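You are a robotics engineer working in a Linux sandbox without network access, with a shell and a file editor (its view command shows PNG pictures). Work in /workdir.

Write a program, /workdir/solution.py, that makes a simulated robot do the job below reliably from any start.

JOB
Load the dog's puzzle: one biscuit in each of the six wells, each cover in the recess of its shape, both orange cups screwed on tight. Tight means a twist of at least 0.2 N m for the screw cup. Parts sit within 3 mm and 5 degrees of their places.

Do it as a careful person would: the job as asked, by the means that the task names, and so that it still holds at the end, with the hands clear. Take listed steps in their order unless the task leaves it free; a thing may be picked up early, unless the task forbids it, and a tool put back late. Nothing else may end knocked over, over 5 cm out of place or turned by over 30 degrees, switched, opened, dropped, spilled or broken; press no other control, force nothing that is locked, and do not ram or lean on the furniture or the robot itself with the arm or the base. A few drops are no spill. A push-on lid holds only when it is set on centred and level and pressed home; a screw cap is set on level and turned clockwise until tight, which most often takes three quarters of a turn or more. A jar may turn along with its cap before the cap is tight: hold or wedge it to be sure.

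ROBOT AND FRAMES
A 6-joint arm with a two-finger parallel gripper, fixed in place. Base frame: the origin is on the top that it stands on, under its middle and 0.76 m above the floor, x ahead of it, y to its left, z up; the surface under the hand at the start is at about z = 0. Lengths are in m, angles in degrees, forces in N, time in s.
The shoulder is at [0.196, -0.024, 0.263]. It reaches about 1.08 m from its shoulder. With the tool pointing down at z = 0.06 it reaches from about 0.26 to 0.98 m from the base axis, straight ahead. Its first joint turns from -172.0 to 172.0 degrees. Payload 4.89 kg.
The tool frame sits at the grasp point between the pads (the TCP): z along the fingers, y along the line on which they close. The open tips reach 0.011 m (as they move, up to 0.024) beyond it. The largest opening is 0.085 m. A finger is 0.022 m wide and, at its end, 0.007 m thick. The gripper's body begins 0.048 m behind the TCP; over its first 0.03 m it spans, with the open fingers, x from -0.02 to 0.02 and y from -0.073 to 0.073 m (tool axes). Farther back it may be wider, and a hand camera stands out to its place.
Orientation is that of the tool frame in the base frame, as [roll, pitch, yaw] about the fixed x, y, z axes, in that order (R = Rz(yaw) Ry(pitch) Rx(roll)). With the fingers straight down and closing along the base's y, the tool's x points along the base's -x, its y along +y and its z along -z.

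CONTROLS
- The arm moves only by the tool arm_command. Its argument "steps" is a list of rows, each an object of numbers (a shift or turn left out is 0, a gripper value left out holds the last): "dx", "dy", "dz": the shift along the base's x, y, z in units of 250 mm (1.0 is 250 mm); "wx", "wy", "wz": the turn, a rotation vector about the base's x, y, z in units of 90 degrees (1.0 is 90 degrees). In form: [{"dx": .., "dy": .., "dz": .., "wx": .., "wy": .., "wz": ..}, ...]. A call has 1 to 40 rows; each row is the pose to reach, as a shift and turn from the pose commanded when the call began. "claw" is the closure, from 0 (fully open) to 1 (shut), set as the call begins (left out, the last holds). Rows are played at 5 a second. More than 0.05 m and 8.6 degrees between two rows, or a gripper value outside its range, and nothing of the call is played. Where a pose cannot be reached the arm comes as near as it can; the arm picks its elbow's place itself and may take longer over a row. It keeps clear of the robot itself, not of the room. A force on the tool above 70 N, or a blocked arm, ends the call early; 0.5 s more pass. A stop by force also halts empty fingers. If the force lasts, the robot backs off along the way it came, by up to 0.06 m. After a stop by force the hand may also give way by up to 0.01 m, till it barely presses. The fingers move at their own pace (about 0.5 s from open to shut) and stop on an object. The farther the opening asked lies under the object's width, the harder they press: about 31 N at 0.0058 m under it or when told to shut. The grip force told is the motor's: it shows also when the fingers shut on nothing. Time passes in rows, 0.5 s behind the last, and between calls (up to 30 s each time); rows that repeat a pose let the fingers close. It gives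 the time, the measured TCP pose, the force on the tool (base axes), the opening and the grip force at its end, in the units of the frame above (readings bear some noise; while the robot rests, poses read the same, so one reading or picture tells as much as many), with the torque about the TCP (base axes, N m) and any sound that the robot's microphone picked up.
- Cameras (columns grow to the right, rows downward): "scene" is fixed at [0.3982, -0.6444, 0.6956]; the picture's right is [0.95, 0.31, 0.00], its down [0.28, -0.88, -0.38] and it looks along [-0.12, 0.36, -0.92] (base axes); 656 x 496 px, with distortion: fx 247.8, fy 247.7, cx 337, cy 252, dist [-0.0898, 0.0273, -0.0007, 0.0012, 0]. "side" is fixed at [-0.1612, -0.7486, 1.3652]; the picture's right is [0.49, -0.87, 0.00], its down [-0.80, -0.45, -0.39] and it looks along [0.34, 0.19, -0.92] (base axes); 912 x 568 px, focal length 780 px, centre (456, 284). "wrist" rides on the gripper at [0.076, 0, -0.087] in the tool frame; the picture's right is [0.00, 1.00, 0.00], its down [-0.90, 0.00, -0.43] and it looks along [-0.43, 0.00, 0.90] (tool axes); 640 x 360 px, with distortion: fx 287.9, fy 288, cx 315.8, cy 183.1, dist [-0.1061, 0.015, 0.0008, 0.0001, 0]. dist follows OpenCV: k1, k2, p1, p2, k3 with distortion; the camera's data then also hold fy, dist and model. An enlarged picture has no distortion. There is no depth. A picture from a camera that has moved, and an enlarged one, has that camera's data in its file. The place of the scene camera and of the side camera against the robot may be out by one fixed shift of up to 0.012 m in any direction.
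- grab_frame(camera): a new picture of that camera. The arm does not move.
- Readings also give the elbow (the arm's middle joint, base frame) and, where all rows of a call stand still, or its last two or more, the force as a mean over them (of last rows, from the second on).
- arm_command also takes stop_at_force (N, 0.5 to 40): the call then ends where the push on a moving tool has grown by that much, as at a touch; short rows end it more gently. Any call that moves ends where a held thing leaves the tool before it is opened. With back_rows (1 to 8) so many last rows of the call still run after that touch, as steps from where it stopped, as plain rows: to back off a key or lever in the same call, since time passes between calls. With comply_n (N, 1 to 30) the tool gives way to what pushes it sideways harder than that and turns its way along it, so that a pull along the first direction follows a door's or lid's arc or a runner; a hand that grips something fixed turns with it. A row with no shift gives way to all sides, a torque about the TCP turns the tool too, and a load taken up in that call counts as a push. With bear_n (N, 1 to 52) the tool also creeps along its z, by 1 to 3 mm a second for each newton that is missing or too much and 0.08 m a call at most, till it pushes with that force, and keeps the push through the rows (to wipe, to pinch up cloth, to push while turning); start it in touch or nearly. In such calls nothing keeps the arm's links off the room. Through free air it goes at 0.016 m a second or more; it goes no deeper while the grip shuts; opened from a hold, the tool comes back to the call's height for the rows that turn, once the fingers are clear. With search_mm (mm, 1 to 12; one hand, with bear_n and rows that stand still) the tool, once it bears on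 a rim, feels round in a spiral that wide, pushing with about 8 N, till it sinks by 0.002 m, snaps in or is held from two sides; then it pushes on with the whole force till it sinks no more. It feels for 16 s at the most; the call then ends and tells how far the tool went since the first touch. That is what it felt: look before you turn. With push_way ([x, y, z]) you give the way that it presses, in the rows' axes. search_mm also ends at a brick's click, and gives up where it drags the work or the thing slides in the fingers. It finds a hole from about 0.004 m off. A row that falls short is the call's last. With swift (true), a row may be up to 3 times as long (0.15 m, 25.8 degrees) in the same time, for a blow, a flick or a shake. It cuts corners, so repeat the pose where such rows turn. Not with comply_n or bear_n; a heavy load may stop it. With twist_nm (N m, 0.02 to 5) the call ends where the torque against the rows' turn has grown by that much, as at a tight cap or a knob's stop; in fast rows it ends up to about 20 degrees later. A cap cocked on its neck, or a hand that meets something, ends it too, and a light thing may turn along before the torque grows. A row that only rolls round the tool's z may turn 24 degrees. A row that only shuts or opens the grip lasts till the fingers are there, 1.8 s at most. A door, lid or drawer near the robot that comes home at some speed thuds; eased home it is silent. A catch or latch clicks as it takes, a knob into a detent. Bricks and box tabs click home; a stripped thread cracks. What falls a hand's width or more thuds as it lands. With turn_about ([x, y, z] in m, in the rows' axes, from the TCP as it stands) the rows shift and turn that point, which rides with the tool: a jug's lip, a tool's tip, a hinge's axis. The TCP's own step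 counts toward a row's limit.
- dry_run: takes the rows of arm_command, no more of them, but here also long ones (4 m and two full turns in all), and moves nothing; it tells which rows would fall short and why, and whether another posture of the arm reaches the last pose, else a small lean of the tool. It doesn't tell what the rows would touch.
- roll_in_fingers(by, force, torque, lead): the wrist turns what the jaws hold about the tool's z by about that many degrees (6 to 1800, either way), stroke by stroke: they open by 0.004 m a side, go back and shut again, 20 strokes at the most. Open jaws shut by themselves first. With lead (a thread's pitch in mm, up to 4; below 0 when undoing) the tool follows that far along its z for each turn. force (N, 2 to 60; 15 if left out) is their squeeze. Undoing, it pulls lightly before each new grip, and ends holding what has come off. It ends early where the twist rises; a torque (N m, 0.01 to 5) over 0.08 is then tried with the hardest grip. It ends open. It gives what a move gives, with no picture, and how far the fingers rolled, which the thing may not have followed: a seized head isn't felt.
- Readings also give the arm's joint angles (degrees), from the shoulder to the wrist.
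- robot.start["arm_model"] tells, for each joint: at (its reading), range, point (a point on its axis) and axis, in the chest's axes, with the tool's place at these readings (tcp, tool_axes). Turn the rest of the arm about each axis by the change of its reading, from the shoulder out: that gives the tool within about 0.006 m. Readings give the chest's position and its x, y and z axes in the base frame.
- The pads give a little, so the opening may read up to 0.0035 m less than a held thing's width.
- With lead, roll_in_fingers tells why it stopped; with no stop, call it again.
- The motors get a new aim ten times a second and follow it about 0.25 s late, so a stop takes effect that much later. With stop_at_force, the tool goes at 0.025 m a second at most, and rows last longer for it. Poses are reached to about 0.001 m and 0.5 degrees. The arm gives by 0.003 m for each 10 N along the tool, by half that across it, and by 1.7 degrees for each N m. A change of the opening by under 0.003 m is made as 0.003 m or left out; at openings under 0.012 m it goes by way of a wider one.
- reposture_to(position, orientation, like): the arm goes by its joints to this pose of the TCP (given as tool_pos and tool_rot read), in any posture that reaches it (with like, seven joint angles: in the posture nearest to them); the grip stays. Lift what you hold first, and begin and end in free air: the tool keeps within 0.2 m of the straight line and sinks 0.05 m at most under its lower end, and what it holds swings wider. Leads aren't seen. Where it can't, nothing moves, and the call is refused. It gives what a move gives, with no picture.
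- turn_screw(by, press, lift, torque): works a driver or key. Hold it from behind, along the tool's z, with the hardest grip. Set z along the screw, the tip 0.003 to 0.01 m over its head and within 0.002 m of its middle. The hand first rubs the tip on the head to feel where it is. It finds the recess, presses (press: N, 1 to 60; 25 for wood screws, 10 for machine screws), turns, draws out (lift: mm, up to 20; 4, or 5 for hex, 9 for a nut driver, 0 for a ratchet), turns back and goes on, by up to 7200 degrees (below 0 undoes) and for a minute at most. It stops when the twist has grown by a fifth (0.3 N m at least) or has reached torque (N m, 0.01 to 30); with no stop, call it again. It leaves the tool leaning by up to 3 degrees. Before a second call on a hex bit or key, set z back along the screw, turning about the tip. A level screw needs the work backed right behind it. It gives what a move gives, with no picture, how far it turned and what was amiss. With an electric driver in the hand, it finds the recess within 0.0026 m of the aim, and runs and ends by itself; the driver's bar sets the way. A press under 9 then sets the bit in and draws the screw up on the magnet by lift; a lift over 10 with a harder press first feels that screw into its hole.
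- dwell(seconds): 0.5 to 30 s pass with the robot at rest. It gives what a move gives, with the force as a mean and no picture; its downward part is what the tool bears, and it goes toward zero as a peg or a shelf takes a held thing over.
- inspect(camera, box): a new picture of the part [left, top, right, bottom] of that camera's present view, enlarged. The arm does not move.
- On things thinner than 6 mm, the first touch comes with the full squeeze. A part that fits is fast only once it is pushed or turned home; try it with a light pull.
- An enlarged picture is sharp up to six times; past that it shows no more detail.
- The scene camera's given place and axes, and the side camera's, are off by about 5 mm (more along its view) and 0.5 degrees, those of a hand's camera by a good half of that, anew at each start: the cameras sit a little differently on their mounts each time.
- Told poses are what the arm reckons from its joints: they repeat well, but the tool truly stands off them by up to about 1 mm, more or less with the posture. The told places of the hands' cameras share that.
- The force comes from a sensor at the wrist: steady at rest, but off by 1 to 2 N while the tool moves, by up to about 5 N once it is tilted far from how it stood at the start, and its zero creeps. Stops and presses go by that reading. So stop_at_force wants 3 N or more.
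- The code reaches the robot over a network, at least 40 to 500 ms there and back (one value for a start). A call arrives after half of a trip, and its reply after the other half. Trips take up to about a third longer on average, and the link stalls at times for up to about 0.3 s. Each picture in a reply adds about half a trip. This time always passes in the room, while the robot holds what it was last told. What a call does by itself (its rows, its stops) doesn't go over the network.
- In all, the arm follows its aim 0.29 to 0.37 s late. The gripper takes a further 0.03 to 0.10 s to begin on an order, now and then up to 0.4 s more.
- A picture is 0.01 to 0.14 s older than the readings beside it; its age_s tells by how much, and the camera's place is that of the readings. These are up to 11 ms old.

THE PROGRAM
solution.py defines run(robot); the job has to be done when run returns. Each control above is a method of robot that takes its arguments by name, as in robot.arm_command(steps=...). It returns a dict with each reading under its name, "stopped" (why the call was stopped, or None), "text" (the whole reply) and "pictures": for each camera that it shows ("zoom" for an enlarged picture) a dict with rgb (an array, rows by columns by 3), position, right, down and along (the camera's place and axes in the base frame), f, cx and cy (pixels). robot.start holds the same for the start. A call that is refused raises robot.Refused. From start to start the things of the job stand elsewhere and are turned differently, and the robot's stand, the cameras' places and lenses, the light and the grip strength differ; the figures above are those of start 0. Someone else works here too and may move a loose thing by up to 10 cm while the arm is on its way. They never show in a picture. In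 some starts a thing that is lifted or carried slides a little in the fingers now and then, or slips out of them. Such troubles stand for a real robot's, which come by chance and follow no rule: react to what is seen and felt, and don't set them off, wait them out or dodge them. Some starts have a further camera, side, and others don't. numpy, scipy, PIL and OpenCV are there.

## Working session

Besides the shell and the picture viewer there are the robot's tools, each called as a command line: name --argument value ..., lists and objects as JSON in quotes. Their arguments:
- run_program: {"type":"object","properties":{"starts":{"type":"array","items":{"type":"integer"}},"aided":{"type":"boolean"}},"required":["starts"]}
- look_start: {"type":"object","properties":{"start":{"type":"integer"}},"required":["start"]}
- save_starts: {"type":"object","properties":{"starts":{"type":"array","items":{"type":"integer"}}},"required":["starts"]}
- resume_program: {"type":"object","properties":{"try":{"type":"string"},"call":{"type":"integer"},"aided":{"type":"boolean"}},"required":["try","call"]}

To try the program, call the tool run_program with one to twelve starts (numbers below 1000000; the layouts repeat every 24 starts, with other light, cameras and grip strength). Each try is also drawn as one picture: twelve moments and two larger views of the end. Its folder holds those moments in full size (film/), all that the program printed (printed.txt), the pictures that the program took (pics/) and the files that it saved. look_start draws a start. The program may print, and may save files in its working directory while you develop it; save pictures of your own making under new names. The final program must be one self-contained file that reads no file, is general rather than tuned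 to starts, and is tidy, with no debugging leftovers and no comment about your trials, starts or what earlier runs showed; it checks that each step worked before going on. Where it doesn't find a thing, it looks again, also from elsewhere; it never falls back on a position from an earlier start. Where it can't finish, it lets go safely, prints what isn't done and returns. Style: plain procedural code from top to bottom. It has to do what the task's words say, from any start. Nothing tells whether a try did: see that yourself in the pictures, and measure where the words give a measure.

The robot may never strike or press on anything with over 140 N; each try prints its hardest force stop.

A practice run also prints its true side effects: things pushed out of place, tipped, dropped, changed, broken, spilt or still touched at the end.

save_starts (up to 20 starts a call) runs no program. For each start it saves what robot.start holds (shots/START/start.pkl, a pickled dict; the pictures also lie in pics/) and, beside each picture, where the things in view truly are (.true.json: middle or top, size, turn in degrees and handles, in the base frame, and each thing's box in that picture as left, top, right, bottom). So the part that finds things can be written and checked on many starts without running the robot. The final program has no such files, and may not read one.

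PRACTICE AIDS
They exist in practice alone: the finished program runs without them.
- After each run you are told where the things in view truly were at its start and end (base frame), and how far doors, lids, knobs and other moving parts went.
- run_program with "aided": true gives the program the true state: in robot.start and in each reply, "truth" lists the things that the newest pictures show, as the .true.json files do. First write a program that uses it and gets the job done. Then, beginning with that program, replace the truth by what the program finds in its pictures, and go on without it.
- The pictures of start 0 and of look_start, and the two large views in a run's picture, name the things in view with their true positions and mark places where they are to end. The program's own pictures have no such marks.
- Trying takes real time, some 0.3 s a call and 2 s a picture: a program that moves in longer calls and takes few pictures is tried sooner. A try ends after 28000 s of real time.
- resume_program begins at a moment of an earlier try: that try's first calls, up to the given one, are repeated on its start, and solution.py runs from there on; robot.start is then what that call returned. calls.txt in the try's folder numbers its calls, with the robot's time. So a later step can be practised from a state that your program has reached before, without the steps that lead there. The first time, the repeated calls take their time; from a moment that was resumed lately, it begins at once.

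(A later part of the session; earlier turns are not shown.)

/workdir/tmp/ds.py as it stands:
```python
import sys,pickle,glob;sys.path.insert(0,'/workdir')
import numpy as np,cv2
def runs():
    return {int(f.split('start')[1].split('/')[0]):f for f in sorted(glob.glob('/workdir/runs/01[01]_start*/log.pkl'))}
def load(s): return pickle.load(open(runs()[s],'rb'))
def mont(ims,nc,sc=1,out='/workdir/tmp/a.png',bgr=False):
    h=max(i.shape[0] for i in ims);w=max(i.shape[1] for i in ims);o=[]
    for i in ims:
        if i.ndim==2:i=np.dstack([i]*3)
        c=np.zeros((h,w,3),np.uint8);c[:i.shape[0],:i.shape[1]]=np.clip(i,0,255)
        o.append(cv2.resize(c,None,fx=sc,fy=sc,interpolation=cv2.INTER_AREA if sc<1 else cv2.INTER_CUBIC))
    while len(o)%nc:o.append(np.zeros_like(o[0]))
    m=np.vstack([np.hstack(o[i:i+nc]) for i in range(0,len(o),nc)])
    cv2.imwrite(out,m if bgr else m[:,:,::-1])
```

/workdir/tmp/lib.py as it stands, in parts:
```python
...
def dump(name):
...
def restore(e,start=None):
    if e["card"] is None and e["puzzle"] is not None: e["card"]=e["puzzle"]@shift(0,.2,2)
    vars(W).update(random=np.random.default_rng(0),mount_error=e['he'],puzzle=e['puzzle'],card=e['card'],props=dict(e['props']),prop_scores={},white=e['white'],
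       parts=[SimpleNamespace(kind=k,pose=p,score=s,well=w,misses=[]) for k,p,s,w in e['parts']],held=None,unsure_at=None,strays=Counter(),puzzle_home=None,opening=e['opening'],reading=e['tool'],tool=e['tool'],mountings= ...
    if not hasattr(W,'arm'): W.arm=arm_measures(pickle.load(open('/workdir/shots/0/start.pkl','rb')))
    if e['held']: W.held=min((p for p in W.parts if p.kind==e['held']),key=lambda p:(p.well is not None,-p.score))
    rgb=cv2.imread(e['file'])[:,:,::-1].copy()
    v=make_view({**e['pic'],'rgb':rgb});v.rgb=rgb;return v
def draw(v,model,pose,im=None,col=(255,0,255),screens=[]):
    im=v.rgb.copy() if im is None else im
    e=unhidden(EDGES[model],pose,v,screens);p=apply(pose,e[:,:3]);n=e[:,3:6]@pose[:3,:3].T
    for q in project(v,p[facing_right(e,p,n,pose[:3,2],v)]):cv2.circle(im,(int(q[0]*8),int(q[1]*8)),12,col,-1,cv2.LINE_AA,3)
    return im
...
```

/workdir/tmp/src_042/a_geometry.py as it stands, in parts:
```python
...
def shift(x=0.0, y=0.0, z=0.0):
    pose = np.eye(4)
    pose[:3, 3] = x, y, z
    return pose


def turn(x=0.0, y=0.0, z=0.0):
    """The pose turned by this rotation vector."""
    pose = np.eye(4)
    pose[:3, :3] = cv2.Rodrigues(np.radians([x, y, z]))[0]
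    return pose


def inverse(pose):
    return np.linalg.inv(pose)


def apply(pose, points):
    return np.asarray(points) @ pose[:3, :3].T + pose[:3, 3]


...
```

```bash
cd /workdir && cat src/b_motion.py
```

```text
# ---------------------------------------------------------------- the arm and the hand

POINTING_DOWN = np.diag([-1.0, 1.0, -1.0, 1.0])
FULL_OPENING, HALF_FINGER = 0.085, 0.011
# What the hand carries passes at this height, over everything that can stand on the puzzle.
CARRY_HEIGHT = 0.067
# The hand camera's place in the tool frame, and its line of sight through the part of the picture free of fingers.
CAMERA_AT, SIGHT = np.array([0.076, 0.0, -0.087]), unit(np.array([-0.26, 0.0, 0.97]))
STAND = [box(-0.115, 0.155, -0.218, 0.13, 0.064, 0.1), box(-0.1, 0.1, -0.17, 0.1, -1, 0.1),
         prism(0, 0.03, 0, 1.5, (-0.08, -0.175))]
# Turned farther than this, the arm comes close to the stand's pole.
LEAST_SWING = -105


def arm_measures(start):
    """Link lengths and offsets of the arm, from the model that the robot gives."""
    model = start["arm_model"]
    points = np.array(model["point"]) + start["chest position"]
    tcp = np.array(model["tcp"]) + start["chest position"]
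    left, along = np.array(model["axis"][1]), np.array(model["tool_axes"][2])
    side = (points - points[0]) @ left
    in_plane = points - np.outer(side, left)
    tool = (tcp - points[5]) @ along
    return SimpleNamespace(
        axis=points[0], shoulder_side=side[1], wrist_side=side[5], tool=tool,
        upper=np.linalg.norm(in_plane[3] - in_plane[1]), fore=np.linalg.norm(in_plane[4] - in_plane[3]),
        wrist=np.linalg.norm(tcp - tool * along - points[5]))


def posture_of(pose):
    """First joint, reach and height of the TCP, the tool's two leans, and the last joint."""
    wrist = pose[:3, 3] - W.arm.tool * pose[:3, 2] - W.arm.axis
    aside = np.arcsin(min(1.0, W.arm.wrist_side / np.hypot(wrist[0], wrist[1])))
    swing = np.degrees(np.arctan2(wrist[1], wrist[0]) - aside)
    back = turn(z=-swing) @ shift(*-W.arm.axis)
    lean = back @ pose @ POINTING_DOWN
    pitch, roll, spin = np.degrees([np.arctan2(lean[0, 2], lean[2, 2]), -np.arcsin(lean[1, 2]),
                                    np.arctan2(lean[1, 0], lean[1, 1])])
    return np.array([swing, lean[0, 3], pose[2, 3], pitch, roll, -spin])


def pose_of(posture):
    swing, reach, height, pitch, roll, spin = posture
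    pose = turn(y=pitch) @ turn(x=roll) @ turn(z=-spin) @ POINTING_DOWN
    pose[:3, 3] = reach, W.arm.wrist_side + W.arm.tool * pose[1, 2], height
    return shift(W.arm.axis[0], W.arm.axis[1]) @ turn(z=swing) @ pose


def wrist_turn(pose):
    """How far the last joint has to turn from where it is to reach the pose."""
    return abs(posture_of(pose)[5] - posture_of(W.tool)[5])


def arm_spheres(pose):
    """Rows (x, y, z, radius) that fill the upper arm and the forearm, or None where the pose is out of reach."""
    arm = W.arm
    swing, _, _, pitch, roll, spin = posture_of(pose)
    frame = shift(*arm.axis) @ turn(z=swing)
    hub = apply(inverse(frame), pose[:3, 3] - arm.tool * pose[:3, 2])
    bend = hub - arm.wrist * turn(y=pitch)[:3, 0]
    span = np.hypot(bend[0], bend[2])
    folded = (span ** 2 - arm.upper ** 2 - arm.fore ** 2) / (2 * arm.upper * arm.fore)
    if not (-0.93 < folded < 0.975 and bend[0] > 0.03 and abs(spin) < 171 and abs(roll) < 65):
        return None
    rise = np.arctan2(bend[2], bend[0]) + np.arccos((span ** 2 + arm.upper ** 2 - arm.fore ** 2)
                                                    / (2 * span * arm.upper))
    elbow = arm.upper * np.array([np.cos(rise), 0, np.sin(rise)])
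    left = np.array([0, arm.shoulder_side, 0])
    links = [([*(0.6 * left), 0.083], [*(1.1 * left), 0.083], 4),
             ([*left, 0.07], [*(elbow / 2 + left), 0.058], 7),
             ([*(elbow / 2 + left), 0.058], [*(elbow + left), 0.07], 7),
             ([*elbow, 0.046], [bend[0], 0.005, bend[2], 0.046], 14),
             ([bend[0], -0.02, bend[2], 0.052], [*bend, 0.052], 6),
             ([*bend, 0.052], [*hub, 0.052], 4)]
    spheres = np.vstack([np.linspace(*link) for link in links])
    spheres[:, :3] = apply(frame, spheres[:, :3])
    return spheres[:18], spheres[18:]


def tip_reach(opening):
    """How far the finger tips stand out beyond the TCP; they swing on an arc as they close."""
    return np.sqrt(0.0575 ** 2 - (opening / 2 - 0.0055) ** 2) - 0.033


def hand_spheres(opening):
    """Rows (x, y, z, radius) on the fingers and in the gripper's body, in the tool frame."""
    tip = tip_reach(opening)
    rows = [(x * (HALF_FINGER + 0.06 * up), side * (opening / 2 + out * (0.007 + 0.47 * up)), tip - up,
             0.001 + 0.08 * up)
            for side, x, out, up in product((-1, 1), (-1, -0.5, 0, 0.5, 1), (0, 1),
                                            (0, 0.005, 0.011, 0.02, 0.03, 0.04, 0.05))]
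    knuckle = max(opening / 2 + 0.012, 0.042)
    rows += [(0, side * knuckle, z, 0.026) for side, z in product((-1, 0, 1), (tip - 0.068, -0.075))]
    rows += [(0, 0, -z, 0.052) for z in (0.10, 0.13, 0.16, 0.19, 0.22, 0.26)]
    rows += [(0.082, 0, -0.10, 0.034), (0.055, 0, -0.11, 0.02), (-0.045, 0, -0.12, 0.035)]
    return np.array(rows)


def hand_solids(opening):
    """The fingers and their links as the hand camera sees them, in the tool frame."""
    tip, half = tip_reach(opening), opening / 2
    finger = np.vstack([box(-0.0125, 0.0125, half, 1, tip - 0.06, tip),
                        [0, 0.905, 0.425, -0.905 * (half + 0.008) - 0.425 * tip]])
    link = box(-0.02, 0.02, half + 0.002, max(half + 0.033, 0.064), -0.1, tip - 0.036)
    mirror = [1, -1, 1, 1]
    return [finger, link, finger * mirror, link * mirror, box(-0.02, 0.02, -0.06, 0.06, -0.1, -0.03)]


def card_solids():
    return [] if W.card is None else placed(W.card, [card_solid()])


def fixed_solids():
    """The table, the stand, the card with what stands behind it, the boards and the plate."""
    solids = [np.array([[0, 0, 1, 0]])] + STAND + card_solids()
    if W.card is not None:
        solids += placed(W.card, [box(-0.25, 0.32, CARD_FOOT, 0.45, -1, 0.19)])
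    for name, pose in W.props.items():
        solids += placed(pose, [prop_solid(name)])
    return solids


def obstacles(but=None):
    solids = fixed_solids()
    if W.puzzle is not None:
        solids += placed(W.puzzle, puzzle_solids())
    for part in W.parts:
        if part is not but and part is not W.held and part.score > 0.35:
            solids += placed(part.pose, part_solids(part.kind))
    return solids


def clearance(pose, spheres, solids):
    """The least gap between the solids and the arm with these tool-frame spheres; -1 if out of reach."""
    arm = arm_spheres(pose)
    if arm is None:
        return -1.0
    upper, fore = arm
    points, radii = np.vstack([apply(pose, spheres[:, :3]), fore[:, :3]]), np.r_[spheres[:, 3], fore[:, 3]]
    gaps = [(gap_to(solid, points) - radii).min() for solid in solids]
    # The shoulder cannot keep its distance from the card till that is slid aside.
    radii = upper[:, 3] - 0.01 * (np.arange(len(upper)) < 4)
    return min(gaps + [(gap_to(solid, upper[:, :3]) - radii).min() for solid in card_solids()])


def moving_spheres(opening):
    """The hand together with what it holds."""
    spheres = hand_spheres(opening)
    if W.held is None:
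        return spheres
    rim = apply(W.grip, EDGES[W.held.kind][::3, :3])
    return np.vstack([spheres, np.c_[rim, np.full(len(rim), 0.001)]])


# ---------------------------------------------------------------- moving

def note(reply, aim=None):
    """Keeps a reply's readings. Where the tool has reached its aim, the aim is truer than the noisy reading."""
    W.reply, W.opening = reply, reply["opening"]
    W.reading = shift(*reply["tool_pos"])
    W.reading[:3, :3] = Rotation.from_euler("xyz", reply["tool_rot"], degrees=True).as_matrix()
    arrived = aim is not None and not reply["stopped"] and distance(aim, W.reading) < 0.002
    W.tool = aim if arrived and angle_between(aim, W.reading) < 0.7 else W.reading
    if W.held is not None and reply["grasp_force"] < 1:
        kind = W.held.kind
        let_fall()
        raise Failed(f"the {kind} slipped out of the fingers")
    if any(words in (reply["stopped"] or "") for words in ("passed its limit", "blocked")):
        raise Failed("the hand met something hard")


def forget(part):
    W.parts = [other for other in W.parts if other is not part]


def let_fall():
    """Notes that the held part has left the fingers and lies astray somewhere below them."""
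    forget(W.held)
    W.strays[W.held.kind] += 1
    W.held, W.unsure_at = None, (W.tool @ W.grip)[:3, 3] * [1, 1, 0]


def rows_through(poses):
    """Rows for the robot. Past half a turn the rotation vector goes on growing rather than flip round."""
    rows, spin = [], np.zeros(3)
    for pose in poses:
        short = turn_between(W.tool, pose)
        spin = min(short, short - 360 * unit(short), key=lambda other: np.linalg.norm(other - spin))
        values = np.r_[(pose[:3, 3] - W.tool[:3, 3]) / 0.25, spin / 90]
        rows.append(dict(zip(("dx", "dy", "dz", "wx", "wy", "wz"), values.tolist())))
    return rows


def line(start, goal, step=0.03, degrees=7.0):
    """Poses along the straight way from start (left out) to goal."""
    spin = turn_between(start, goal)
    count = int(max(1, np.ceil(distance(start, goal) / step), np.ceil(np.linalg.norm(spin) / degrees)))
    poses = []
    for share in np.arange(1, count + 1) / count:
        pose = turn(*(share * spin)) @ start
        pose[:3, 3] = start[:3, 3] + share * (goal[:3, 3] - start[:3, 3])
        poses.append(pose)
    return poses


def sweep(start, goal):
    """Poses from one posture (left out) to another, with the arm swinging about its first joint."""
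    change = abs(goal - start)
    length = np.radians(change[0]) * max(start[1], goal[1]) + np.hypot(change[1], change[2]) + 0.004 * change[4]
    spin = abs(goal[0] - start[0] - goal[5] + start[5]) + change[3] + change[4]
    count = int(max(1, np.ceil(length / 0.035), np.ceil(spin / 7)))
    return [pose_of(start + (goal - start) * (index + 1) / count) for index in range(count)]


def claw_for(opening):
    return float(np.clip(1 - opening / FULL_OPENING, 0, 1))


def follow(poses, **options):
    """Plays the poses and lets the arm settle; tells whether it was not stopped on the way."""
    poses = list(poses) + [poses[-1]] * 2
    for first in range(0, len(poses), 36):
        batch = poses[first:first + 36]
        note(W.robot.arm_command(steps=rows_through(batch), **options), batch[-1])
        if W.reply["stopped"] or "out of reach" in W.reply["text"]:
            return False
    return True


def set_opening(opening):
    note(W.robot.arm_command(steps=[{}] * 5, claw=claw_for(opening)), W.tool)


def rise(height):
    follow(line(W.tool, shift(z=height) @ W.tool, 0.015))


def feel_to(goal, force=5.0):
    """Creeps to the goal; tells whether something was touched on the way."""
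    return not follow(line(W.tool, goal, 0.003, 2.0), stop_at_force=force)


def plan_route(goal, opening):
    """A clear way to the goal, as low as it can be, or None."""
    spheres, solids = moving_spheres(opening), obstacles()
    if clearance(goal, spheres, solids) < 0:
        return None
    start, end = posture_of(W.tool), posture_of(goal)
    least = min(0.004, clearance(W.tool, spheres, solids) - 0.001, clearance(goal, spheres, solids) - 0.001)
    lowest = CARRY_HEIGHT + spheres[:, 2].max()
    routes = [[start, end]] if distance(W.tool, goal) < 0.03 or min(start[2], end[2]) > lowest else []
    for height in lowest + np.array([0, 0.02, 0.06, 0.13, 0.21, 0.29]):
        up, over = start.copy(), end.copy()
        up[2], over[2] = max(height, start[2]), max(height, end[2])
        turned, unturned = np.r_[up[:3], over[3:]], np.r_[over[:3], up[3:]]
        routes += [[start, up, over, end], [start, up, turned, over, end], [start, up, unturned, over, end]]
    for route in routes:
        poses = [pose for a, b in zip(route, route[1:]) if abs(a - b).max() > 1e-6 for pose in sweep(a, b)]
        if all(clearance(pose, spheres, solids) > least for pose in poses):
            return poses or [goal]
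    return None


def robot_accepts(poses):
    """Asks the robot whether it can pass through these poses."""
    chosen = poses[::-(len(poses) // 30 + 1)][::-1]
    return "would fall short" not in W.robot.dry_run(steps=rows_through(chosen))["text"]


def travel(goal, opening=None, then=()):
    """Goes to the goal by a clear way, if there is one and the poses in `then` can be reached from it."""
    route = plan_route(goal, W.opening if opening is None else opening)
    if route is None or not robot_accepts(route + list(then)):
        return False
    follow(route, **({} if opening is None else {"claw": claw_for(opening)}))
    return distance(W.tool, goal) < 0.005
```

```bash
cd /workdir && cat tmp/lib.py tmp/ed.py; head -c 5000 runs/043_start211/log.txt
```

```text
import sys,glob,types,pickle,json,os,time
from ds import *
src=''.join(open(f).read() for f in sorted(glob.glob('/workdir/src/[a-y]_*.py')))
exec(compile(src,'sol','exec'),globals())
np.set_printoptions(precision=2,suppress=True,linewidth=200)
def run_dir(name): return sorted(glob.glob(f'/workdir/runs/{name}*'))[-1]
def dump(name):
    d=run_dir(name); D=pickle.load(open(d+'/dump.pkl','rb'))
    P=[f for f in sorted(glob.glob(d+'/pics/*.png'),key=lambda f:int(os.path.basename(f).split('_')[0])) if 'wrist' in f or 'zoom' in f]
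    js=[json.load(open(f[:-4]+'.json')) for f in P]
    k=0
    for e in D:
        for j in range(k,len(P)):
            c=js[j]; c=c.get('camera',c) if isinstance(c.get('camera'),dict) else c
            if np.allclose(c['position'],e['pic']['position'],atol=2e-4) and abs(c['f']-e['pic']['f'])<1: e['file']=P[j];k=j+1;break
    return D
def restore(e,start=None):
    if e["card"] is None and e["puzzle"] is not None: e["card"]=e["puzzle"]@shift(0,.2,2)
    vars(W).update(random=np.random.default_rng(0),mount_error=e['he'],puzzle=e['puzzle'],card=e['card'],props=dict(e['props']),prop_scores={},white=e['white'],
       parts=[SimpleNamespace(kind=k,pose=p,score=s,well=w,misses=[]) for k,p,s,w in e['parts']],held=None,unsure_at=None,strays=Counter(),puzzle_home=None,opening=e['opening'],reading=e['tool'],tool=e['tool'],mountings=[],grip=e['grip'])
    if not hasattr(W,'arm'): W.arm=arm_measures(pickle.load(open('/workdir/shots/0/start.pkl','rb')))
    if e['held']: W.held=min((p for p in W.parts if p.kind==e['held']),key=lambda p:(p.well is not None,-p.score))
    rgb=cv2.imread(e['file'])[:,:,::-1].copy()
    v=make_view({**e['pic'],'rgb':rgb});v.rgb=rgb;return v
def draw(v,model,pose,im=None,col=(255,0,255),screens=[]):
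    im=v.rgb.copy() if im is None else im
    e=unhidden(EDGES[model],pose,v,screens);p=apply(pose,e[:,:3]);n=e[:,3:6]@pose[:3,:3].T
    for q in project(v,p[facing_right(e,p,n,pose[:3,2],v)]):cv2.circle(im,(int(q[0]*8),int(q[1]*8)),12,col,-1,cv2.LINE_AA,3)
    return im
def yaw_of(p):return np.degrees(np.arctan2(p[1,0],p[0,0]))
def wrap(a,p=360):return (a+p/2)%p-p/2
def fp(x): return f"<{x[0,3]*1e3:.1f} {x[1,3]*1e3:.1f} {x[2,3]*1e3:.1f} y{yaw_of(x):.1f} t{min(tilt_of(x),180-tilt_of(x)):.1f}>"
def sub(f,a,b):
    f='/workdir/src/'+[x for x in __import__('os').listdir('/workdir/src') if x.startswith(f+'_')][0]
    s=open(f).read(); assert s.count(a)==1,(f,s.count(a),a); open(f,'w').write(s.replace(a,b))
def subfn(f,name,new):
    import re
    f='/workdir/src/'+[x for x in __import__('os').listdir('/workdir/src') if x.startswith(f+'_')][0]
    s=open(f).read(); i=s.index(f'def {name}('); m=re.search(r'\n\n\n(?=\S)|\n*\Z',s[i:]); 
    open(f,'w').write(s[:i]+new.strip('\n')+s[i+m.start():] if new else s[:i]+s[i+m.end():])
 [0s #0] find_scene
  search puzzle sketch (v3,v5,v7,v9) (<635.8 32.2 0.0 y120.9 t0.0>,0.5342)
  search puzzle (v3,v5,v7,v9) (<633.8 29.8 0.0 y121.5 t0.0>,0.6189)
  search puzzle (v3,v5,v7,v9) (<633.3 28.8 0.0 y-60.4 t0.0>,0.2268)
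  refine puzzle (<631.2 32.9 0.0 y121.8 t0.0>,0.9481)
   search card (v3,v5,v7,v9) (<362.9 158.0 0.0 y50.9 t0.0>,0.6588)
   refine card (<362.9 158.5 0.0 y51.0 t0.0>,0.8525)
  likeliest_card (<362.9 158.5 0.0 y51.0 t0.0>,0.6588)
  glance_at True [27.5  0.5  0.5 30.   0.  60. ]
   search card (v3,v5,v7,v9,v12) (<363.0 157.8 0.0 y50.9 t0.0>,0.6392)
   refine card (<362.9 158.3 0.0 y51.0 t0.0>,0.8623)
  likeliest_card (<362.9 158.3 0.0 y51.0 t0.0>,0.6392)
  [35s #12] look_at_card
   look_at True [ 44.8   0.4   0.4  16.5 -13.5  66.7]
   look_at True [ 44.8   0.4   0.4  16.5 -13.5  66.7]
    search card (v15,v18) (<368.3 166.3 0.0 y51.0 t0.0>,0.2516)
    refine card (<367.0 166.1 0.0 y50.6 t0.0>,0.33)
   likeliest_card (<367.0 166.1 0.0 y50.6 t0.0>,0.2516)
   -> look_at_card False
  glance_at True [ 44.9   0.3   0.5  15.  -15.    0. ]
   search card (v3,v5,v7,v9,v12,v21) (<363.0 157.5 0.0 y50.8 t0.0>,0.6107)
   refine card (<362.8 158.4 0.0 y51.0 t0.0>,0.8155)
  likeliest_card (<362.8 158.4 0.0 y51.0 t0.0>,0.6107)
  [46s #21] look_at_card
   look_at True [ 44.8   0.4   0.4  16.5 -13.5  66.7]
   look_at True [ 44.8   0.4   0.4  16.5 -13.5  66.7]
    search card (v24,v27) (<367.3 164.8 0.0 y51.0 t0.0>,0.2545)
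    refine card (<366.3 165.2 0.0 y50.6 t0.0>,0.34)
   likeliest_card (<366.3 165.2 0.0 y50.6 t0.0>,0.2545)
   -> look_at_card False
  glance_at True [ 44.7   0.3   0.5  15.  -15.   -0. ]
   search card (v3,v5,v7,v9,v12,v21,v30) (<363.1 157.8 0.0 y50.9 t0.0>,0.5925)
   refine card (<362.6 158.6 0.0 y50.9 t0.0>,0.7918)
  likeliest_card (<362.6 158.6 0.0 y50.9 t0.0>,0.5925)
  [58s #30] look_at_card
   look_at True [ 44.8   0.4   0.4  16.5 -13.5  66.7]
   look_at True [ 44.8   0.4   0.4  16.5 -13.5  66.7]
    search card (v33,v36) (<364.1 159.5 0.0 y51.0 t0.0>,0.2495)
    refine card (<363.2 161.3 0.0 y50.6 t0.0>,0.32)
   likeliest_card (<363.2 161.3 0.0 y50.6 t0.0>,0.2495)
   -> look_at_card False
  glance_at True [ 44.8   0.4   0.5  15.  -15.    0. ]
   search card (v3,v5,v7,v9,v12,v21,v30,v39) (<363.2 157.4 0.0 y50.8 t0.0>,0.5817)
   refine card (<362.6 158.7 0.0 y50.9 t0.0>,0.7737)
  likeliest_card (<362.6 158.7 0.0 y50.9 t0.0>,0.5817)
  [70s #39] look_at_card
   look_at True [ 44.8   0.4   0.4  16.5 -13.5  66.7]
   look_at True [ 44.8   0.4   0.4  16.5 -13.5  66.7]
    search card (v42,v45) (<366.3 164.0 0.0 y50.9 t0.0>,0.252)
    refine card (<366.3 165.1 0.0 y50.6 t0.0>,0.34)
   likeliest_card (<366.3 165.1 0.0 y50.6 t0.0>,0.252)
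   -> look_at_card False
  glance_at True [ 44.7   0.3   0.5  15.  -15.    0. ]
   search card (v3,v5,v7,v9,v12,v21,v30,v39) (<362.6 157.1 0.0 y50.8 t0.0>,0.5736)
   refine card (<362.2 158.8 0.0 y50.8 t0.0>,0.7508)
  likeliest_card (<362.2 158.8 0.0 y50.8 t0.0>,0.5736)
  [82s #48] look_at_card
   look_at True [ 44.9   0.4   0.4  16.5 -13.5  66.7]
   look_at True [ 44.9   0.4   0.4  16.5 -13.5  66.7]
    search card (v51,v54) (<375.4 175.4 0.0 y51.6 t0.0>,0.2416)
    refine card (<371.3 170.8 0.0 y50.6 t0.0>,0.26)
   likeliest_card (<371.3 170.8 0.0 y50.6 t0.0>,0.2416)
   -> look_at_card False
  glance_at True [ 45.1   0.3   0.5  15.  -15.    0. ]
   search card (v3,v5,v7,v9,v12,v21,v30,v39) (<362.9 157.1 0.0 y50.8 t0.0>,0.5686)
   refine card (<362.3 158.9 0.0 y50.9 t0.0>,0.75)
  likeliest_card (<362.3 158.9 0.0 y50.9 t0.0>,0.5686)
  [94s #57] look_at_card
   look_at True [ 44.9   0.4   0.4  16.5 -13.5  66.7]
   look_at True [ 44.9   0.4   0.4  16.5 -13.5  66.7]
    search card (v60,v63) (<367.6 165.0 0.0 y51.0 t0.0>,0.2454)
    refine card (<367.1 165.9 0.0 y50.6 t0.0>,0.33)
   likeliest_card (<367.1 165.9 0.0 y50.6 t0.0>,0.2454)
   -> look_at_card False
  glance_at True [ 45.    0.3   0.5  15.  -15.    0. ]
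   search card (v3,v5,v7,v9,v12,v21,v30,v39) (<362.8 157.0 0.0 y50.8 t0.0>,0.5622)
   refine card (<361.9 159.0 0.0 y50.7 t0.0>,0.6982)
  likeliest_card (<361.9 159.0 0.0 y50.7 t0.0>,0.5622)
  [106s #66] look_at_card
   look_at True [ 45.    0.4   0.4  16.5 -13.5  66.7]
   look_at True [ 45.    0.4   0.4  16.5 -13.5  66.7]
    search card (v69,v72) (<376.0 175.7 0.0 y51.6 t0.0>,0.2398)
    refine card (<371.6 171.6 0.0 y50.6 t0.0>,0.2475)
   likeliest_card (<371.6 171.6 0.0 y50.6 t0.0>,0.2398)
   -> look_at_card False
  glance_at True [ 45.1   0.3   0.5  15.  -15.    0. ]
   search card (v3,v5,v7,v9,v12,v21,v30,v39) (<362.9 157.0 0.0 y50.8 t0.0>,0.5579)
   refine card (<362.0 159.1 0.0 y50.8 t0.0>,0.7279)
  likeliest_card (<362.0 159.1 0.0 y50.8 t0.0>,0.5579)
  [119s #75] look_at_card
   look_at True [ 45.    0.4   0.4  16.5 -13.5  66.7]
   look_at True [ 45.    0.4   0.4  16.5 -13.5  66.7]
    search card (v78,v81) (<368.0 166.6 0.0 y51.0 t0.0>,0.2428)
    refine card (<367.1 166.2 0.0 y50.5 t0.0>,0.32)
   likeliest_card (<367.1 166.2 0.0 y50.5 t
```

```bash
cd /workdir/tmp && cat > q20.py <<'EOF'
from lib import *
D=dump('043_start211')
ims=[]
for e in D[:8]:
    v=restore(e)
    card=shift(.3629,.1583)@turn(z=51)
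    ims.append(draw(v,'card',card))
    print(os.path.basename(e['file']), v.camera[:3,3], apply(inverse(card),v.camera[:3,3]))
mont(ims,2,1.0)
EOF
python q20.py; grep -n "CARD_\|SHEET" ../src/a_geometry.py ../src/d_fit.py; cat ../src/d_fit.py
```

```text
000_wrist.png [0.31 0.32 0.4 ] [0.09 0.14 0.4 ]
004_wrist.png [0.41 0.39 0.49] [0.21 0.11 0.49]
006_wrist.png [0.32 0.34 0.49] [0.11 0.15 0.49]
009_wrist.png [0.37 0.25 0.49] [0.07 0.05 0.49]
011_wrist.png [0.46 0.3  0.49] [0.17 0.01 0.49]
016_wrist.png [0.42 0.41 0.59] [0.23 0.12 0.59]
020_wrist.png [0.22 0.38 0.5 ] [0.08 0.26 0.5 ]
023_wrist.png [0.22 0.39 0.49] [0.08 0.26 0.49]
../src/a_geometry.py:34:CARD_HALF, CARD_LEAN, CARD_TOP, CARD_FOOT = 0.21, 0.150, 0.265, 0.193
../src/a_geometry.py:35:CARD_MIDDLE = (0.0, CARD_LEAN / 2, CARD_TOP / 2)
../src/a_geometry.py:168:    front = unit(np.array([0, -CARD_TOP, CARD_LEAN]))
../src/a_geometry.py:169:    back = unit(np.array([0, CARD_TOP, CARD_FOOT - CARD_LEAN]))
../src/a_geometry.py:170:    return np.vstack([box(-CARD_HALF, CARD_HALF, -0.002, CARD_FOOT, -1, CARD_TOP),
../src/a_geometry.py:171:                      [*front, -0.002], [*back, -back[1] * CARD_FOOT]])
../src/d_fit.py:10:SHEET = np.hypot(CARD_LEAN, CARD_TOP)
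../src/d_fit.py:11:CARD_FACE = turn(x=np.degrees(np.arctan2(CARD_TOP, CARD_LEAN)))
../src/d_fit.py:79:    sheet = edge_rows(*rectangle((2 * CARD_HALF, SHEET), (0, SHEET / 2)), 0.0, 0.6 * LIGHTER, depth=0.004)
../src/d_fit.py:80:    sheet[:, :3], sheet[:, 3:6] = apply(CARD_FACE, sheet[:, :3]), apply(CARD_FACE, sheet[:, 3:6])
../src/d_fit.py:81:    foot = edge_rows(*rectangle((2 * CARD_HALF, CARD_FOOT), (0, CARD_FOOT / 2)), 0.002, 0.6 * LIGHTER, NEAR_SIDE)
# ---------------------------------------------------------------- edge models
# A model has a row for each point on an edge: place (0:3), outward normal (3:6), when it shows (6),
# how far the thing's colour reaches inward (7), and which change of log colour to expect inward (8:11).

ALWAYS, FAR_SIDE, NEAR_SIDE = 0, 1, -1
ANY_CHANGE, LIGHTER, REDDER = np.zeros(3), np.full(3, 0.33), np.array([1.4, -2.2, 0.8])
TINTS = {"square": np.array([1.0, -1.4, 0.4]), "pentagon": np.array([-0.8, 0.9, -0.1]),
         "round": np.array([-0.3, 1.3, -1.0]), "hexagon": np.array([-0.7, 0.0, 0.7]),
         "cup": np.array([1.3, 0.0, -0.9]), "biscuit": np.array([-1.0, 2.4, -0.4])}
SHEET = np.hypot(CARD_LEAN, CARD_TOP)
CARD_FACE = turn(x=np.degrees(np.arctan2(CARD_TOP, CARD_LEAN)))


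def edge_rows(points, normals, height, change, shows=ALWAYS, depth=1.0):
    rows = np.tile([0, 0, height, 0, 0, 0, shows, depth, *change], (len(points), 1)).astype(float)
    rows[:, :2], rows[:, 3:5] = points, normals
    return rows


def circle(radius, count, at=(0.0, 0.0), first=0.0, last=360.0):
    angles = np.radians(first + (np.arange(count) + 0.5) / count * (last - first))
    normals = np.c_[np.cos(angles), np.sin(angles)]
    return at + radius * normals, normals


def outline(sides, apothem, at=(0.0, 0.0)):
    if not sides:
        return circle(apothem, 36, at)
    shares = np.tile(np.linspace(-0.85, 0.85, 36 // sides), sides) * np.tan(np.pi / sides)
    normals = np.repeat(side_normals(sides)[:, :2], 36 // sides, axis=0)
    return at + apothem * (normals + shares[:, None] * normals[:, ::-1] * [-1, 1]), normals


def rectangle(size, at=(0.0, 0.0)):
    points, normals = outline(4, 0.5)
    return at + points * size, normals


def biscuit_edges(rim, dot):
    quarter = np.vstack([
        edge_rows(*circle(LOBE_RADIUS, 8, LOBE_AT, -50, 155), BISCUIT_TOP, rim, depth=0.004),
        edge_rows([[x, WAIST] for x in (0.001, 0.004, 0.007)], [0, 1], BISCUIT_TOP, rim, depth=0.004)])
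    rows = [quarter * [sx, sy, 1, sx, sy, 1, 1, 1, 1, 1, 1] for sx, sy in product((-1, 1), repeat=2)]
    dots = [edge_rows(*circle(0.001, 4, (x, 0)), BISCUIT_TOP, dot, depth=0.001) for x in (-0.008, 0, 0.008)]
    return np.vstack(rows + dots)


def cover_edges(kind):
    sides, apothem, _ = COVERS[kind]
    return np.vstack([edge_rows(*outline(sides, apothem), COVER_TOP - 0.0003, TINTS[kind], FAR_SIDE, 0.008),
                      edge_rows(*outline(sides, apothem), 0.0003, TINTS[kind], NEAR_SIDE, 0.008),
                      edge_rows(*circle(KNOB_RADIUS, 24), KNOB_TOP - 0.001, -TINTS[kind], FAR_SIDE, 0.008)])


def cup_edges():
    dots = [edge_rows(*circle(0.0019, 4, at), CUP_TOP, -LIGHTER, depth=0.0019) for at in circle(0.012, 6)[0]]
    return np.vstack([edge_rows(*circle(CUP_RADIUS, 48), CUP_TOP - 0.002, TINTS["cup"] + LIGHTER / 2, FAR_SIDE, 0.008),
                      edge_rows(*circle(CUP_RADIUS, 24), 0.0005, TINTS["cup"], NEAR_SIDE, 0.008)] + dots)


def rim_and_top(kind):
    """A part's rims, bevelled so that they outline it from any side, and the knob or dots that mark its top."""
    rim, top = np.split(EDGES[kind].copy(), [44 if kind == "biscuit" else 72])
    if kind == "biscuit":
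        rim = np.vstack([edge_rows(rim[:, :2], rim[:, 3:5], height, 0.5 * TINTS[kind], side, 0.004)
                         for height, side in ((BISCUIT_TOP, FAR_SIDE), (0.0, NEAR_SIDE))])
    rim[:, 3:6] = 0.8 * rim[:, 3:6] + 0.6 * rim[:, 6:7] * [0, 0, 1]
    return rim, top


def puzzle_edges():
    painted = [edge_rows(*outline(sides, apothem, WELLS[kind]), PUZZLE_TOP, TINTS[kind], depth=0.0017)
               for kind, (sides, _, apothem) in COVERS.items()]
    mouths = [edge_rows(*circle(WELL_RADIUS, 24, WELLS[name]), NECK_TOP, -LIGHTER, NEAR_SIDE) for name in NECKS]
    return np.vstack(painted + mouths)


def card_edges():
    sheet = edge_rows(*rectangle((2 * CARD_HALF, SHEET), (0, SHEET / 2)), 0.0, 0.6 * LIGHTER, depth=0.004)
    sheet[:, :3], sheet[:, 3:6] = apply(CARD_FACE, sheet[:, :3]), apply(CARD_FACE, sheet[:, 3:6])
    foot = edge_rows(*rectangle((2 * CARD_HALF, CARD_FOOT), (0, CARD_FOOT / 2)), 0.002, 0.6 * LIGHTER, NEAR_SIDE)
    return np.vstack([sheet, foot[foot[:, 1] > 0.001]])


def puzzle_sketch():
    wells = [edge_rows(*circle(0.026, 6, at), PUZZLE_TOP, -LIGHTER) for at in WELLS.values()]
    return np.vstack([edge_rows(*rectangle((0.28, 0.195)), PUZZLE_TOP, LIGHTER)] + wells)


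EDGES = {"biscuit": biscuit_edges(ANY_CHANGE, -LIGHTER), "sunk biscuit": biscuit_edges(2.5 * LIGHTER, -2.5 * LIGHTER),
         "cup": cup_edges(), **{kind: cover_edges(kind) for kind in COVERS},
         "puzzle": puzzle_edges(), "puzzle sketch": puzzle_sketch(), "card": card_edges(),
         "plate": edge_rows(*circle(PLATE_RADIUS, 36), PLATE_TOP, 0.4 * TINTS["hexagon"]),
         **{name: edge_rows(*rectangle(size), BOARD_TOP, REDDER) for name, size in BOARD_SIZES.items()}}
EDGES |= {f"{kind} {name}": edges for kind in TOPS for name, edges in zip(("rim", "top"), rim_and_top(kind))}


# ---------------------------------------------------------------- fitting a model to pictures

# Which of x, y, z and the three turns a fit may change.
FLAT, RAISED, TILTED, FREE = np.array([[1, 1, 0, 0, 0, 1], [1, 1, 1, 0, 0, 1], [1, 1, 0, 1, 1, 1], [1, 1, 1, 1, 1, 1]])
SINKING, ROCKING, SLIDING = np.array([[0, 0, 1, 0, 0, 1], [1, 0, 0, 0, 1, 1], [1, 0, 1, 0, 1, 1]])


def pixel_size(view, points):
    return np.linalg.norm(points - view.camera[:3, 3], axis=-1) / view.focal[0]


def facing_right(edges, points, normals, axis, view):
    """Which edge points lie on the side of the thing where they show; seen from its underside, the sides swap."""
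    rays = points - view.camera[:3, 3]
    along = (rays * axis).sum(axis=-1)
    return edges[:, 6] * ((rays * normals).sum(axis=-1) - along * edges[:, 5]) * along <= 0


def strength(edges, change):
    """How strongly these changes of log colour (last axis) are the ones that the edges (next to last) expect."""
    return np.where(edges[:, 8:].any(axis=1), (change * edges[:, 8:]).sum(axis=-1),
                    0.6 * np.linalg.norm(change, axis=-1))


def unhidden(edges, pose, view, screens):
    points = apply(pose, edges[:, :3])
    return edges[~hidden(points, view.camera[:3, 3], view.hand + screens, 0.0005)]


def match(edges, poses, view, reach):
    """For each pose: how well the view shows the edges within `reach`, summed, and how many lie in the view."""
    points = edges[:, :3] @ poses[:, :3, :3].transpose(0, 2, 1) + poses[:, None, :3, 3]
    normals = edges[:, 3:6] @ poses[:, :3, :3].transpose(0, 2, 1)
    reach = np.maximum(reach, 1.5 * pixel_size(view, poses[:, None, :3, 3]))
    inner = project(view, points - normals * np.minimum(reach, edges[:, 7])[..., None])
    outer = project(view, points + normals * reach[..., None])
    seen = in_picture(view, inner) & in_picture(view, outer)
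    seen &= facing_right(edges, points, normals, poses[:, None, :3, 2], view)
    inside = sample(view.image, inner)
    shown = np.tanh(strength(edges, inside - sample(view.image, outer)) / 0.25)
    plain = ~edges[:, 8:].any(axis=1)
    if plain.any():
        # Where any change will do, the inside has to be of one colour, though shadows may dim it.
        unlike = inside[:, plain] - np.median(inside[:, plain], axis=1, keepdims=True)
        unlike -= 0.7 * unlike.mean(axis=-1, keepdims=True)
        shown[:, plain] *= 1.3 * np.exp(-(unlike ** 2).sum(axis=-1) / 0.03) - 0.3
    return (shown * seen).sum(axis=1), seen.sum(axis=1)


def scores(models, poses, views, reach):
    """The mean match of each pose over the views; a pose that is little seen scores low."""
    results = []
    for first in range(0, len(poses), 4000):
        total, count = np.sum([match(edges, poses[first:first + 4000], view, reach)
                               for edges, view in zip(models, views) if len(edges)], axis=0)
        results.append(total / (count + 12))
    return np.concatenate(results)


def nudged(poses, steps):
    """The poses shifted and turned (in radians) about their own places, in the base's axes."""
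    moved = np.broadcast_to(poses, (len(steps), 4, 4)).copy()
    moved[:, :3, :3] = Rotation.from_rotvec(steps[:, 3:]).as_matrix() @ moved[:, :3, :3]
    moved[:, :3, 3] += steps[:, :3]
    return moved


def pose_grid(pose, half, step, yaws):
    span = np.arange(-half, half + step / 2, step)
    return nudged(pose, np.array([[x, y, 0, 0, 0, np.radians(yaw)] for x, y, yaw in product(span, span, yaws)]))


def search(model, views, poses, spread, finest, free=FLAT, screens=()):
    """Breeds the best of the poses, ever more finely; gives the winner and its score."""
    edges = EDGES[model]
    size = np.linalg.norm(edges[:, :2], axis=1).max()
    models = [edges] * len(views)
    while True:
        marks = scores(models, poses, views, spread)
        best = poses[np.argsort(-marks)[:12]]
        if spread <= finest:
            return best[0], marks.max()
        models = [unhidden(edges, best[0], view, list(screens)) for view in views]
        if not any(map(len, models)):
            return best[0], 0.0
        parents = best[np.arange(70 * free.sum()) % len(best)]
        steps = W.random.normal(size=(len(parents), 6)) * free * spread / [1.6, 1.6, 1.6, size, size, 1.6 * size]
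        poses = np.vstack([best, nudged(parents, steps)])
        spread *= 0.75


def find_edges(edges, pose, view, reach):
    """Looks across each edge point for its edge; gives the points, the planes they belong in, and weights."""
    points, normals = apply(pose, edges[:, :3]), edges[:, 3:6] @ pose[:3, :3].T
    pixel = pixel_size(view, pose[:3, 3])
    offsets = np.linspace(-1, 1, 41) * (reach + 3 * pixel)
    pixels = project(view, points + offsets[:, None, None] * normals)
    seen = in_picture(view, pixels).all(axis=0) & facing_right(edges, points, normals, pose[:3, 2], view)
    colours = sample(view.image, pixels)
    lag = int(np.clip(np.ceil(1.5 * pixel / (offsets[1] - offsets[0])), 2, 10))
    slopes = strength(edges, colours[:-2 * lag] - colours[2 * lag:])
    offsets = offsets[lag:-lag, None]
    peak = (slopes * (1 - 0.5 * (offsets / offsets[-1]) ** 2)).argmax(axis=0)
    top = slopes[peak, np.arange(len(edges))]
    near = np.maximum(slopes - 0.6 * top, 0) * (abs(np.arange(len(offsets))[:, None] - peak) <= 2 * lag) + 1e-9
    found = points + normals * ((near * offsets).sum(axis=0) / near.sum(axis=0))[:, None]
    planes = unit(np.cross(np.cross(pose[:3, 2], normals), found - view.camera[:3, 3]))
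    gaps = ((found - points) * planes).sum(axis=1)
    return points[seen], planes[seen], gaps[seen], np.clip(top / 0.15 - 0.25, 0, 1)[seen]


def refine(model, views, pose, reach, free=FLAT, screens=(), calibrate=False):
    """Moves the pose till its edges lie on those in the views; gives it and the share of edges that do.

    With `calibrate`, the hand camera's mounting error is solved for as well.
    """
    for reach in reach * np.array([1, 1, 0.6, 0.4, 0.25, 0.15, 0.15]):
        rows, wanted, hits = [np.zeros((0, 12))], [np.zeros(0)], [np.zeros(12)]
        for view in views:
            edges = unhidden(EDGES[model], pose, view, list(screens))
            if len(edges):
                points, planes, gaps, trust = find_edges(edges, pose, view, reach)
                noise = 0.0002 + 0.5 * pixel_size(view, pose[:3, 3])
                weights = np.sqrt(trust / (1 + (gaps / (noise + 0.3 * reach)) ** 2) ** 2) / noise
                eye, axes = view.camera[:3, 3], view.camera[:3, :3]
                rows.append(weights[:, None] * np.c_[planes, np.cross(points - pose[:3, 3], planes),
                                                     -planes @ axes, -np.cross(points - eye, planes) @ axes])
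                wanted.append(weights * gaps)
                hits.append((trust > 0.2) & (abs(gaps) < 2 * noise))
        rows = np.vstack(rows) * np.r_[free, [calibrate] * 6]
        stiffness = np.repeat([300, 10, 600, 700], 3) ** 2
        mounting = np.r_[np.zeros(6), W.mount_error[:3, 3], np.radians(turn_between(np.eye(4), W.mount_error))]
        step = np.linalg.solve(rows.T @ rows + np.diag(stiffness),
                               rows.T @ np.concatenate(wanted) - stiffness * mounting)
        pose = nudged(pose, step[None, :6])[0]
        if calibrate:
            W.mount_error = W.mount_error @ nudged(np.eye(4), step[None, 6:])[0]
            for view in views:
                view.camera = view.told @ W.mount_error
    return pose, np.concatenate(hits).mean()
```

View /workdir/tmp/a.png

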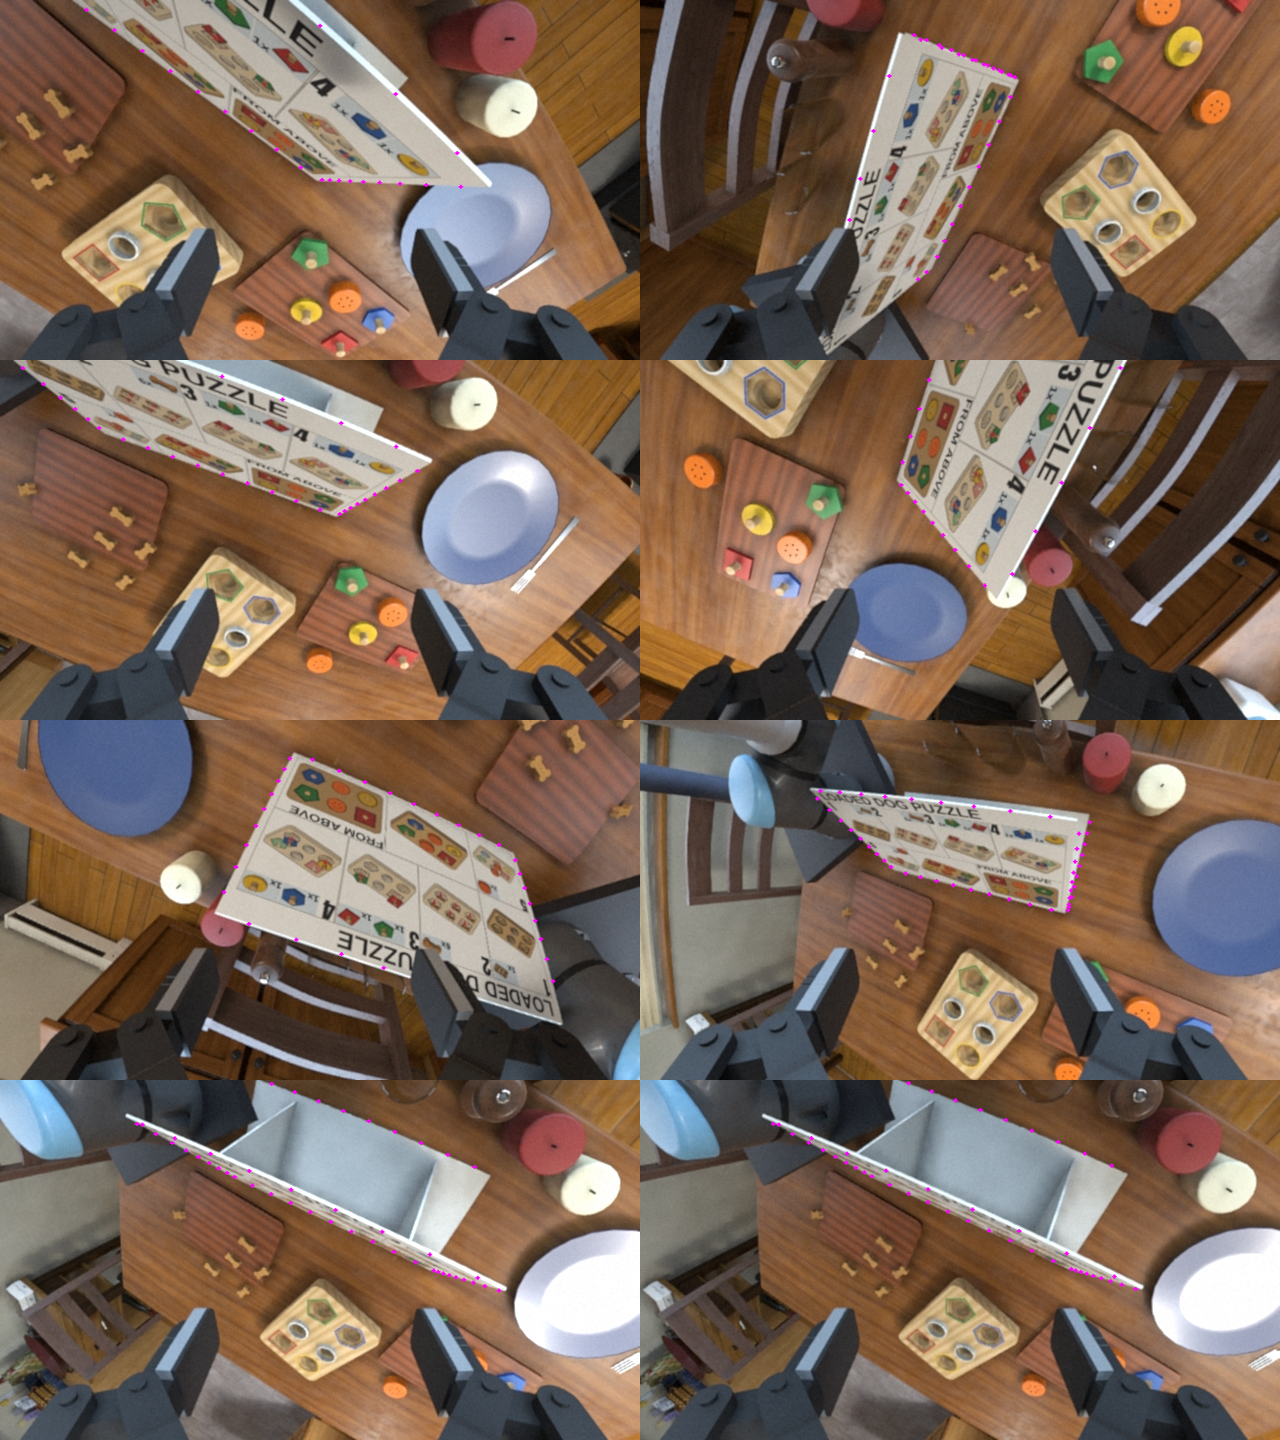

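```bash
cd /workdir && for d in runs/03[4678]_* runs/029_* runs/04[01]_*; do s=${d##*start}; [ -f $d/log.txt ] && echo "L$((s%24)) $d $(grep -A7 '] look_at_card' $d/log.txt | grep likeliest | sed 's/.*>,//; s/)//' | tr '\n' ' ')"; done | sort -V | awk '{$2=substr($2,6); print}' | head -90; cat tmp/ds.py | head -40; ls shots | head -50
```

```text
L0 034_start168
L0 036_start192
L0 040_start48 0.7363
L1 034_start169
L2 034_start170
L2 036_start170
L2 037_start122 0.7476
L3 034_start171
L3 036_start171
L3 041_start51 0.7295
L4 034_start172
L4 036_start196
L4 037_start148 0.7137
L4 037_start172 0.7046
L5 034_start173
L5 036_start173
L5 037_start149 0.6877
L5 037_start173 0.7855
L5 038_start149 0.757
L5 038_start173 0.7744
L5 038_start197 0.7477
L6 034_start174
L6 037_start150 0.6357
L7 034_start175
L8 034_start176
L8 038_start200 0.69 0.6868 0.7312 0.598 0.5539
L9 034_start177
L9 038_start201 0.6847 0.6732 0.7021 0.5917 0.5803
L10 029_start154
L10 036_start178
L10 037_start178 0.4651
L10 038_start202 0.4365 0.432 0.662 0.5964 0.4858
L11 029_start155
L11 038_start203 0.7169
L12 029_start156
L12 038_start204 0.6049 0.602 0.7271 0.6228 0.5625
L13 029_start157
L13 037_start157 0.5516
L13 038_start205 0.5143 0.5004 0.7448 0.6058 0.4767
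L13 040_start61 0.5478 0.5606 0.5604 0.7443
L14 029_start158
L14 038_start206 0.1953 0.2119 0.4427 0.4579 0.4969 0.6462 0.4947
L15 029_start159
L15 038_start207 0.7416
L16 029_start160
L16 037_start160 0.5618
L16 038_start208 0.6388 0.6414 0.7375 0.6265 0.5712
L17 029_start161
L17 037_start113 0.761
L18 029_start162
L18 041_start66 0.7457
L19 029_start163
L20 029_start164
L20 036_start188
L20 037_start116 0.7557
L21 029_start165
L21 036_start189
L22 034_start166
L22 037_start166 0.7655
L23 034_start167
L23 036_start191
import sys,pickle,glob;sys.path.insert(0,'/workdir')
import numpy as np,cv2
def runs():
    return {int(f.split('start')[1].split('/')[0]):f for f in sorted(glob.glob('/workdir/runs/01[01]_start*/log.pkl'))}
def load(s): return pickle.load(open(runs()[s],'rb'))
def mont(ims,nc,sc=1,out='/workdir/tmp/a.png',bgr=False):
    h=max(i.shape[0] for i in ims);w=max(i.shape[1] for i in ims);o=[]
    for i in ims:
        if i.ndim==2:i=np.dstack([i]*3)
        c=np.zeros((h,w,3),np.uint8);c[:i.shape[0],:i.shape[1]]=np.clip(i,0,255)
        o.append(cv2.resize(c,None,fx=sc,fy=sc,interpolation=cv2.INTER_AREA if sc<1 else cv2.INTER_CUBIC))
    while len(o)%nc:o.append(np.zeros_like(o[0]))
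    m=np.vstack([np.hstack(o[i:i+nc]) for i in range(0,len(o),nc)])
    cv2.imwrite(out,m if bgr else m[:,:,::-1])
0
1
10
11
12
13
14
15
16
17
18
19
2
20
21
22
23
3
4
5
6
7
8
9
```

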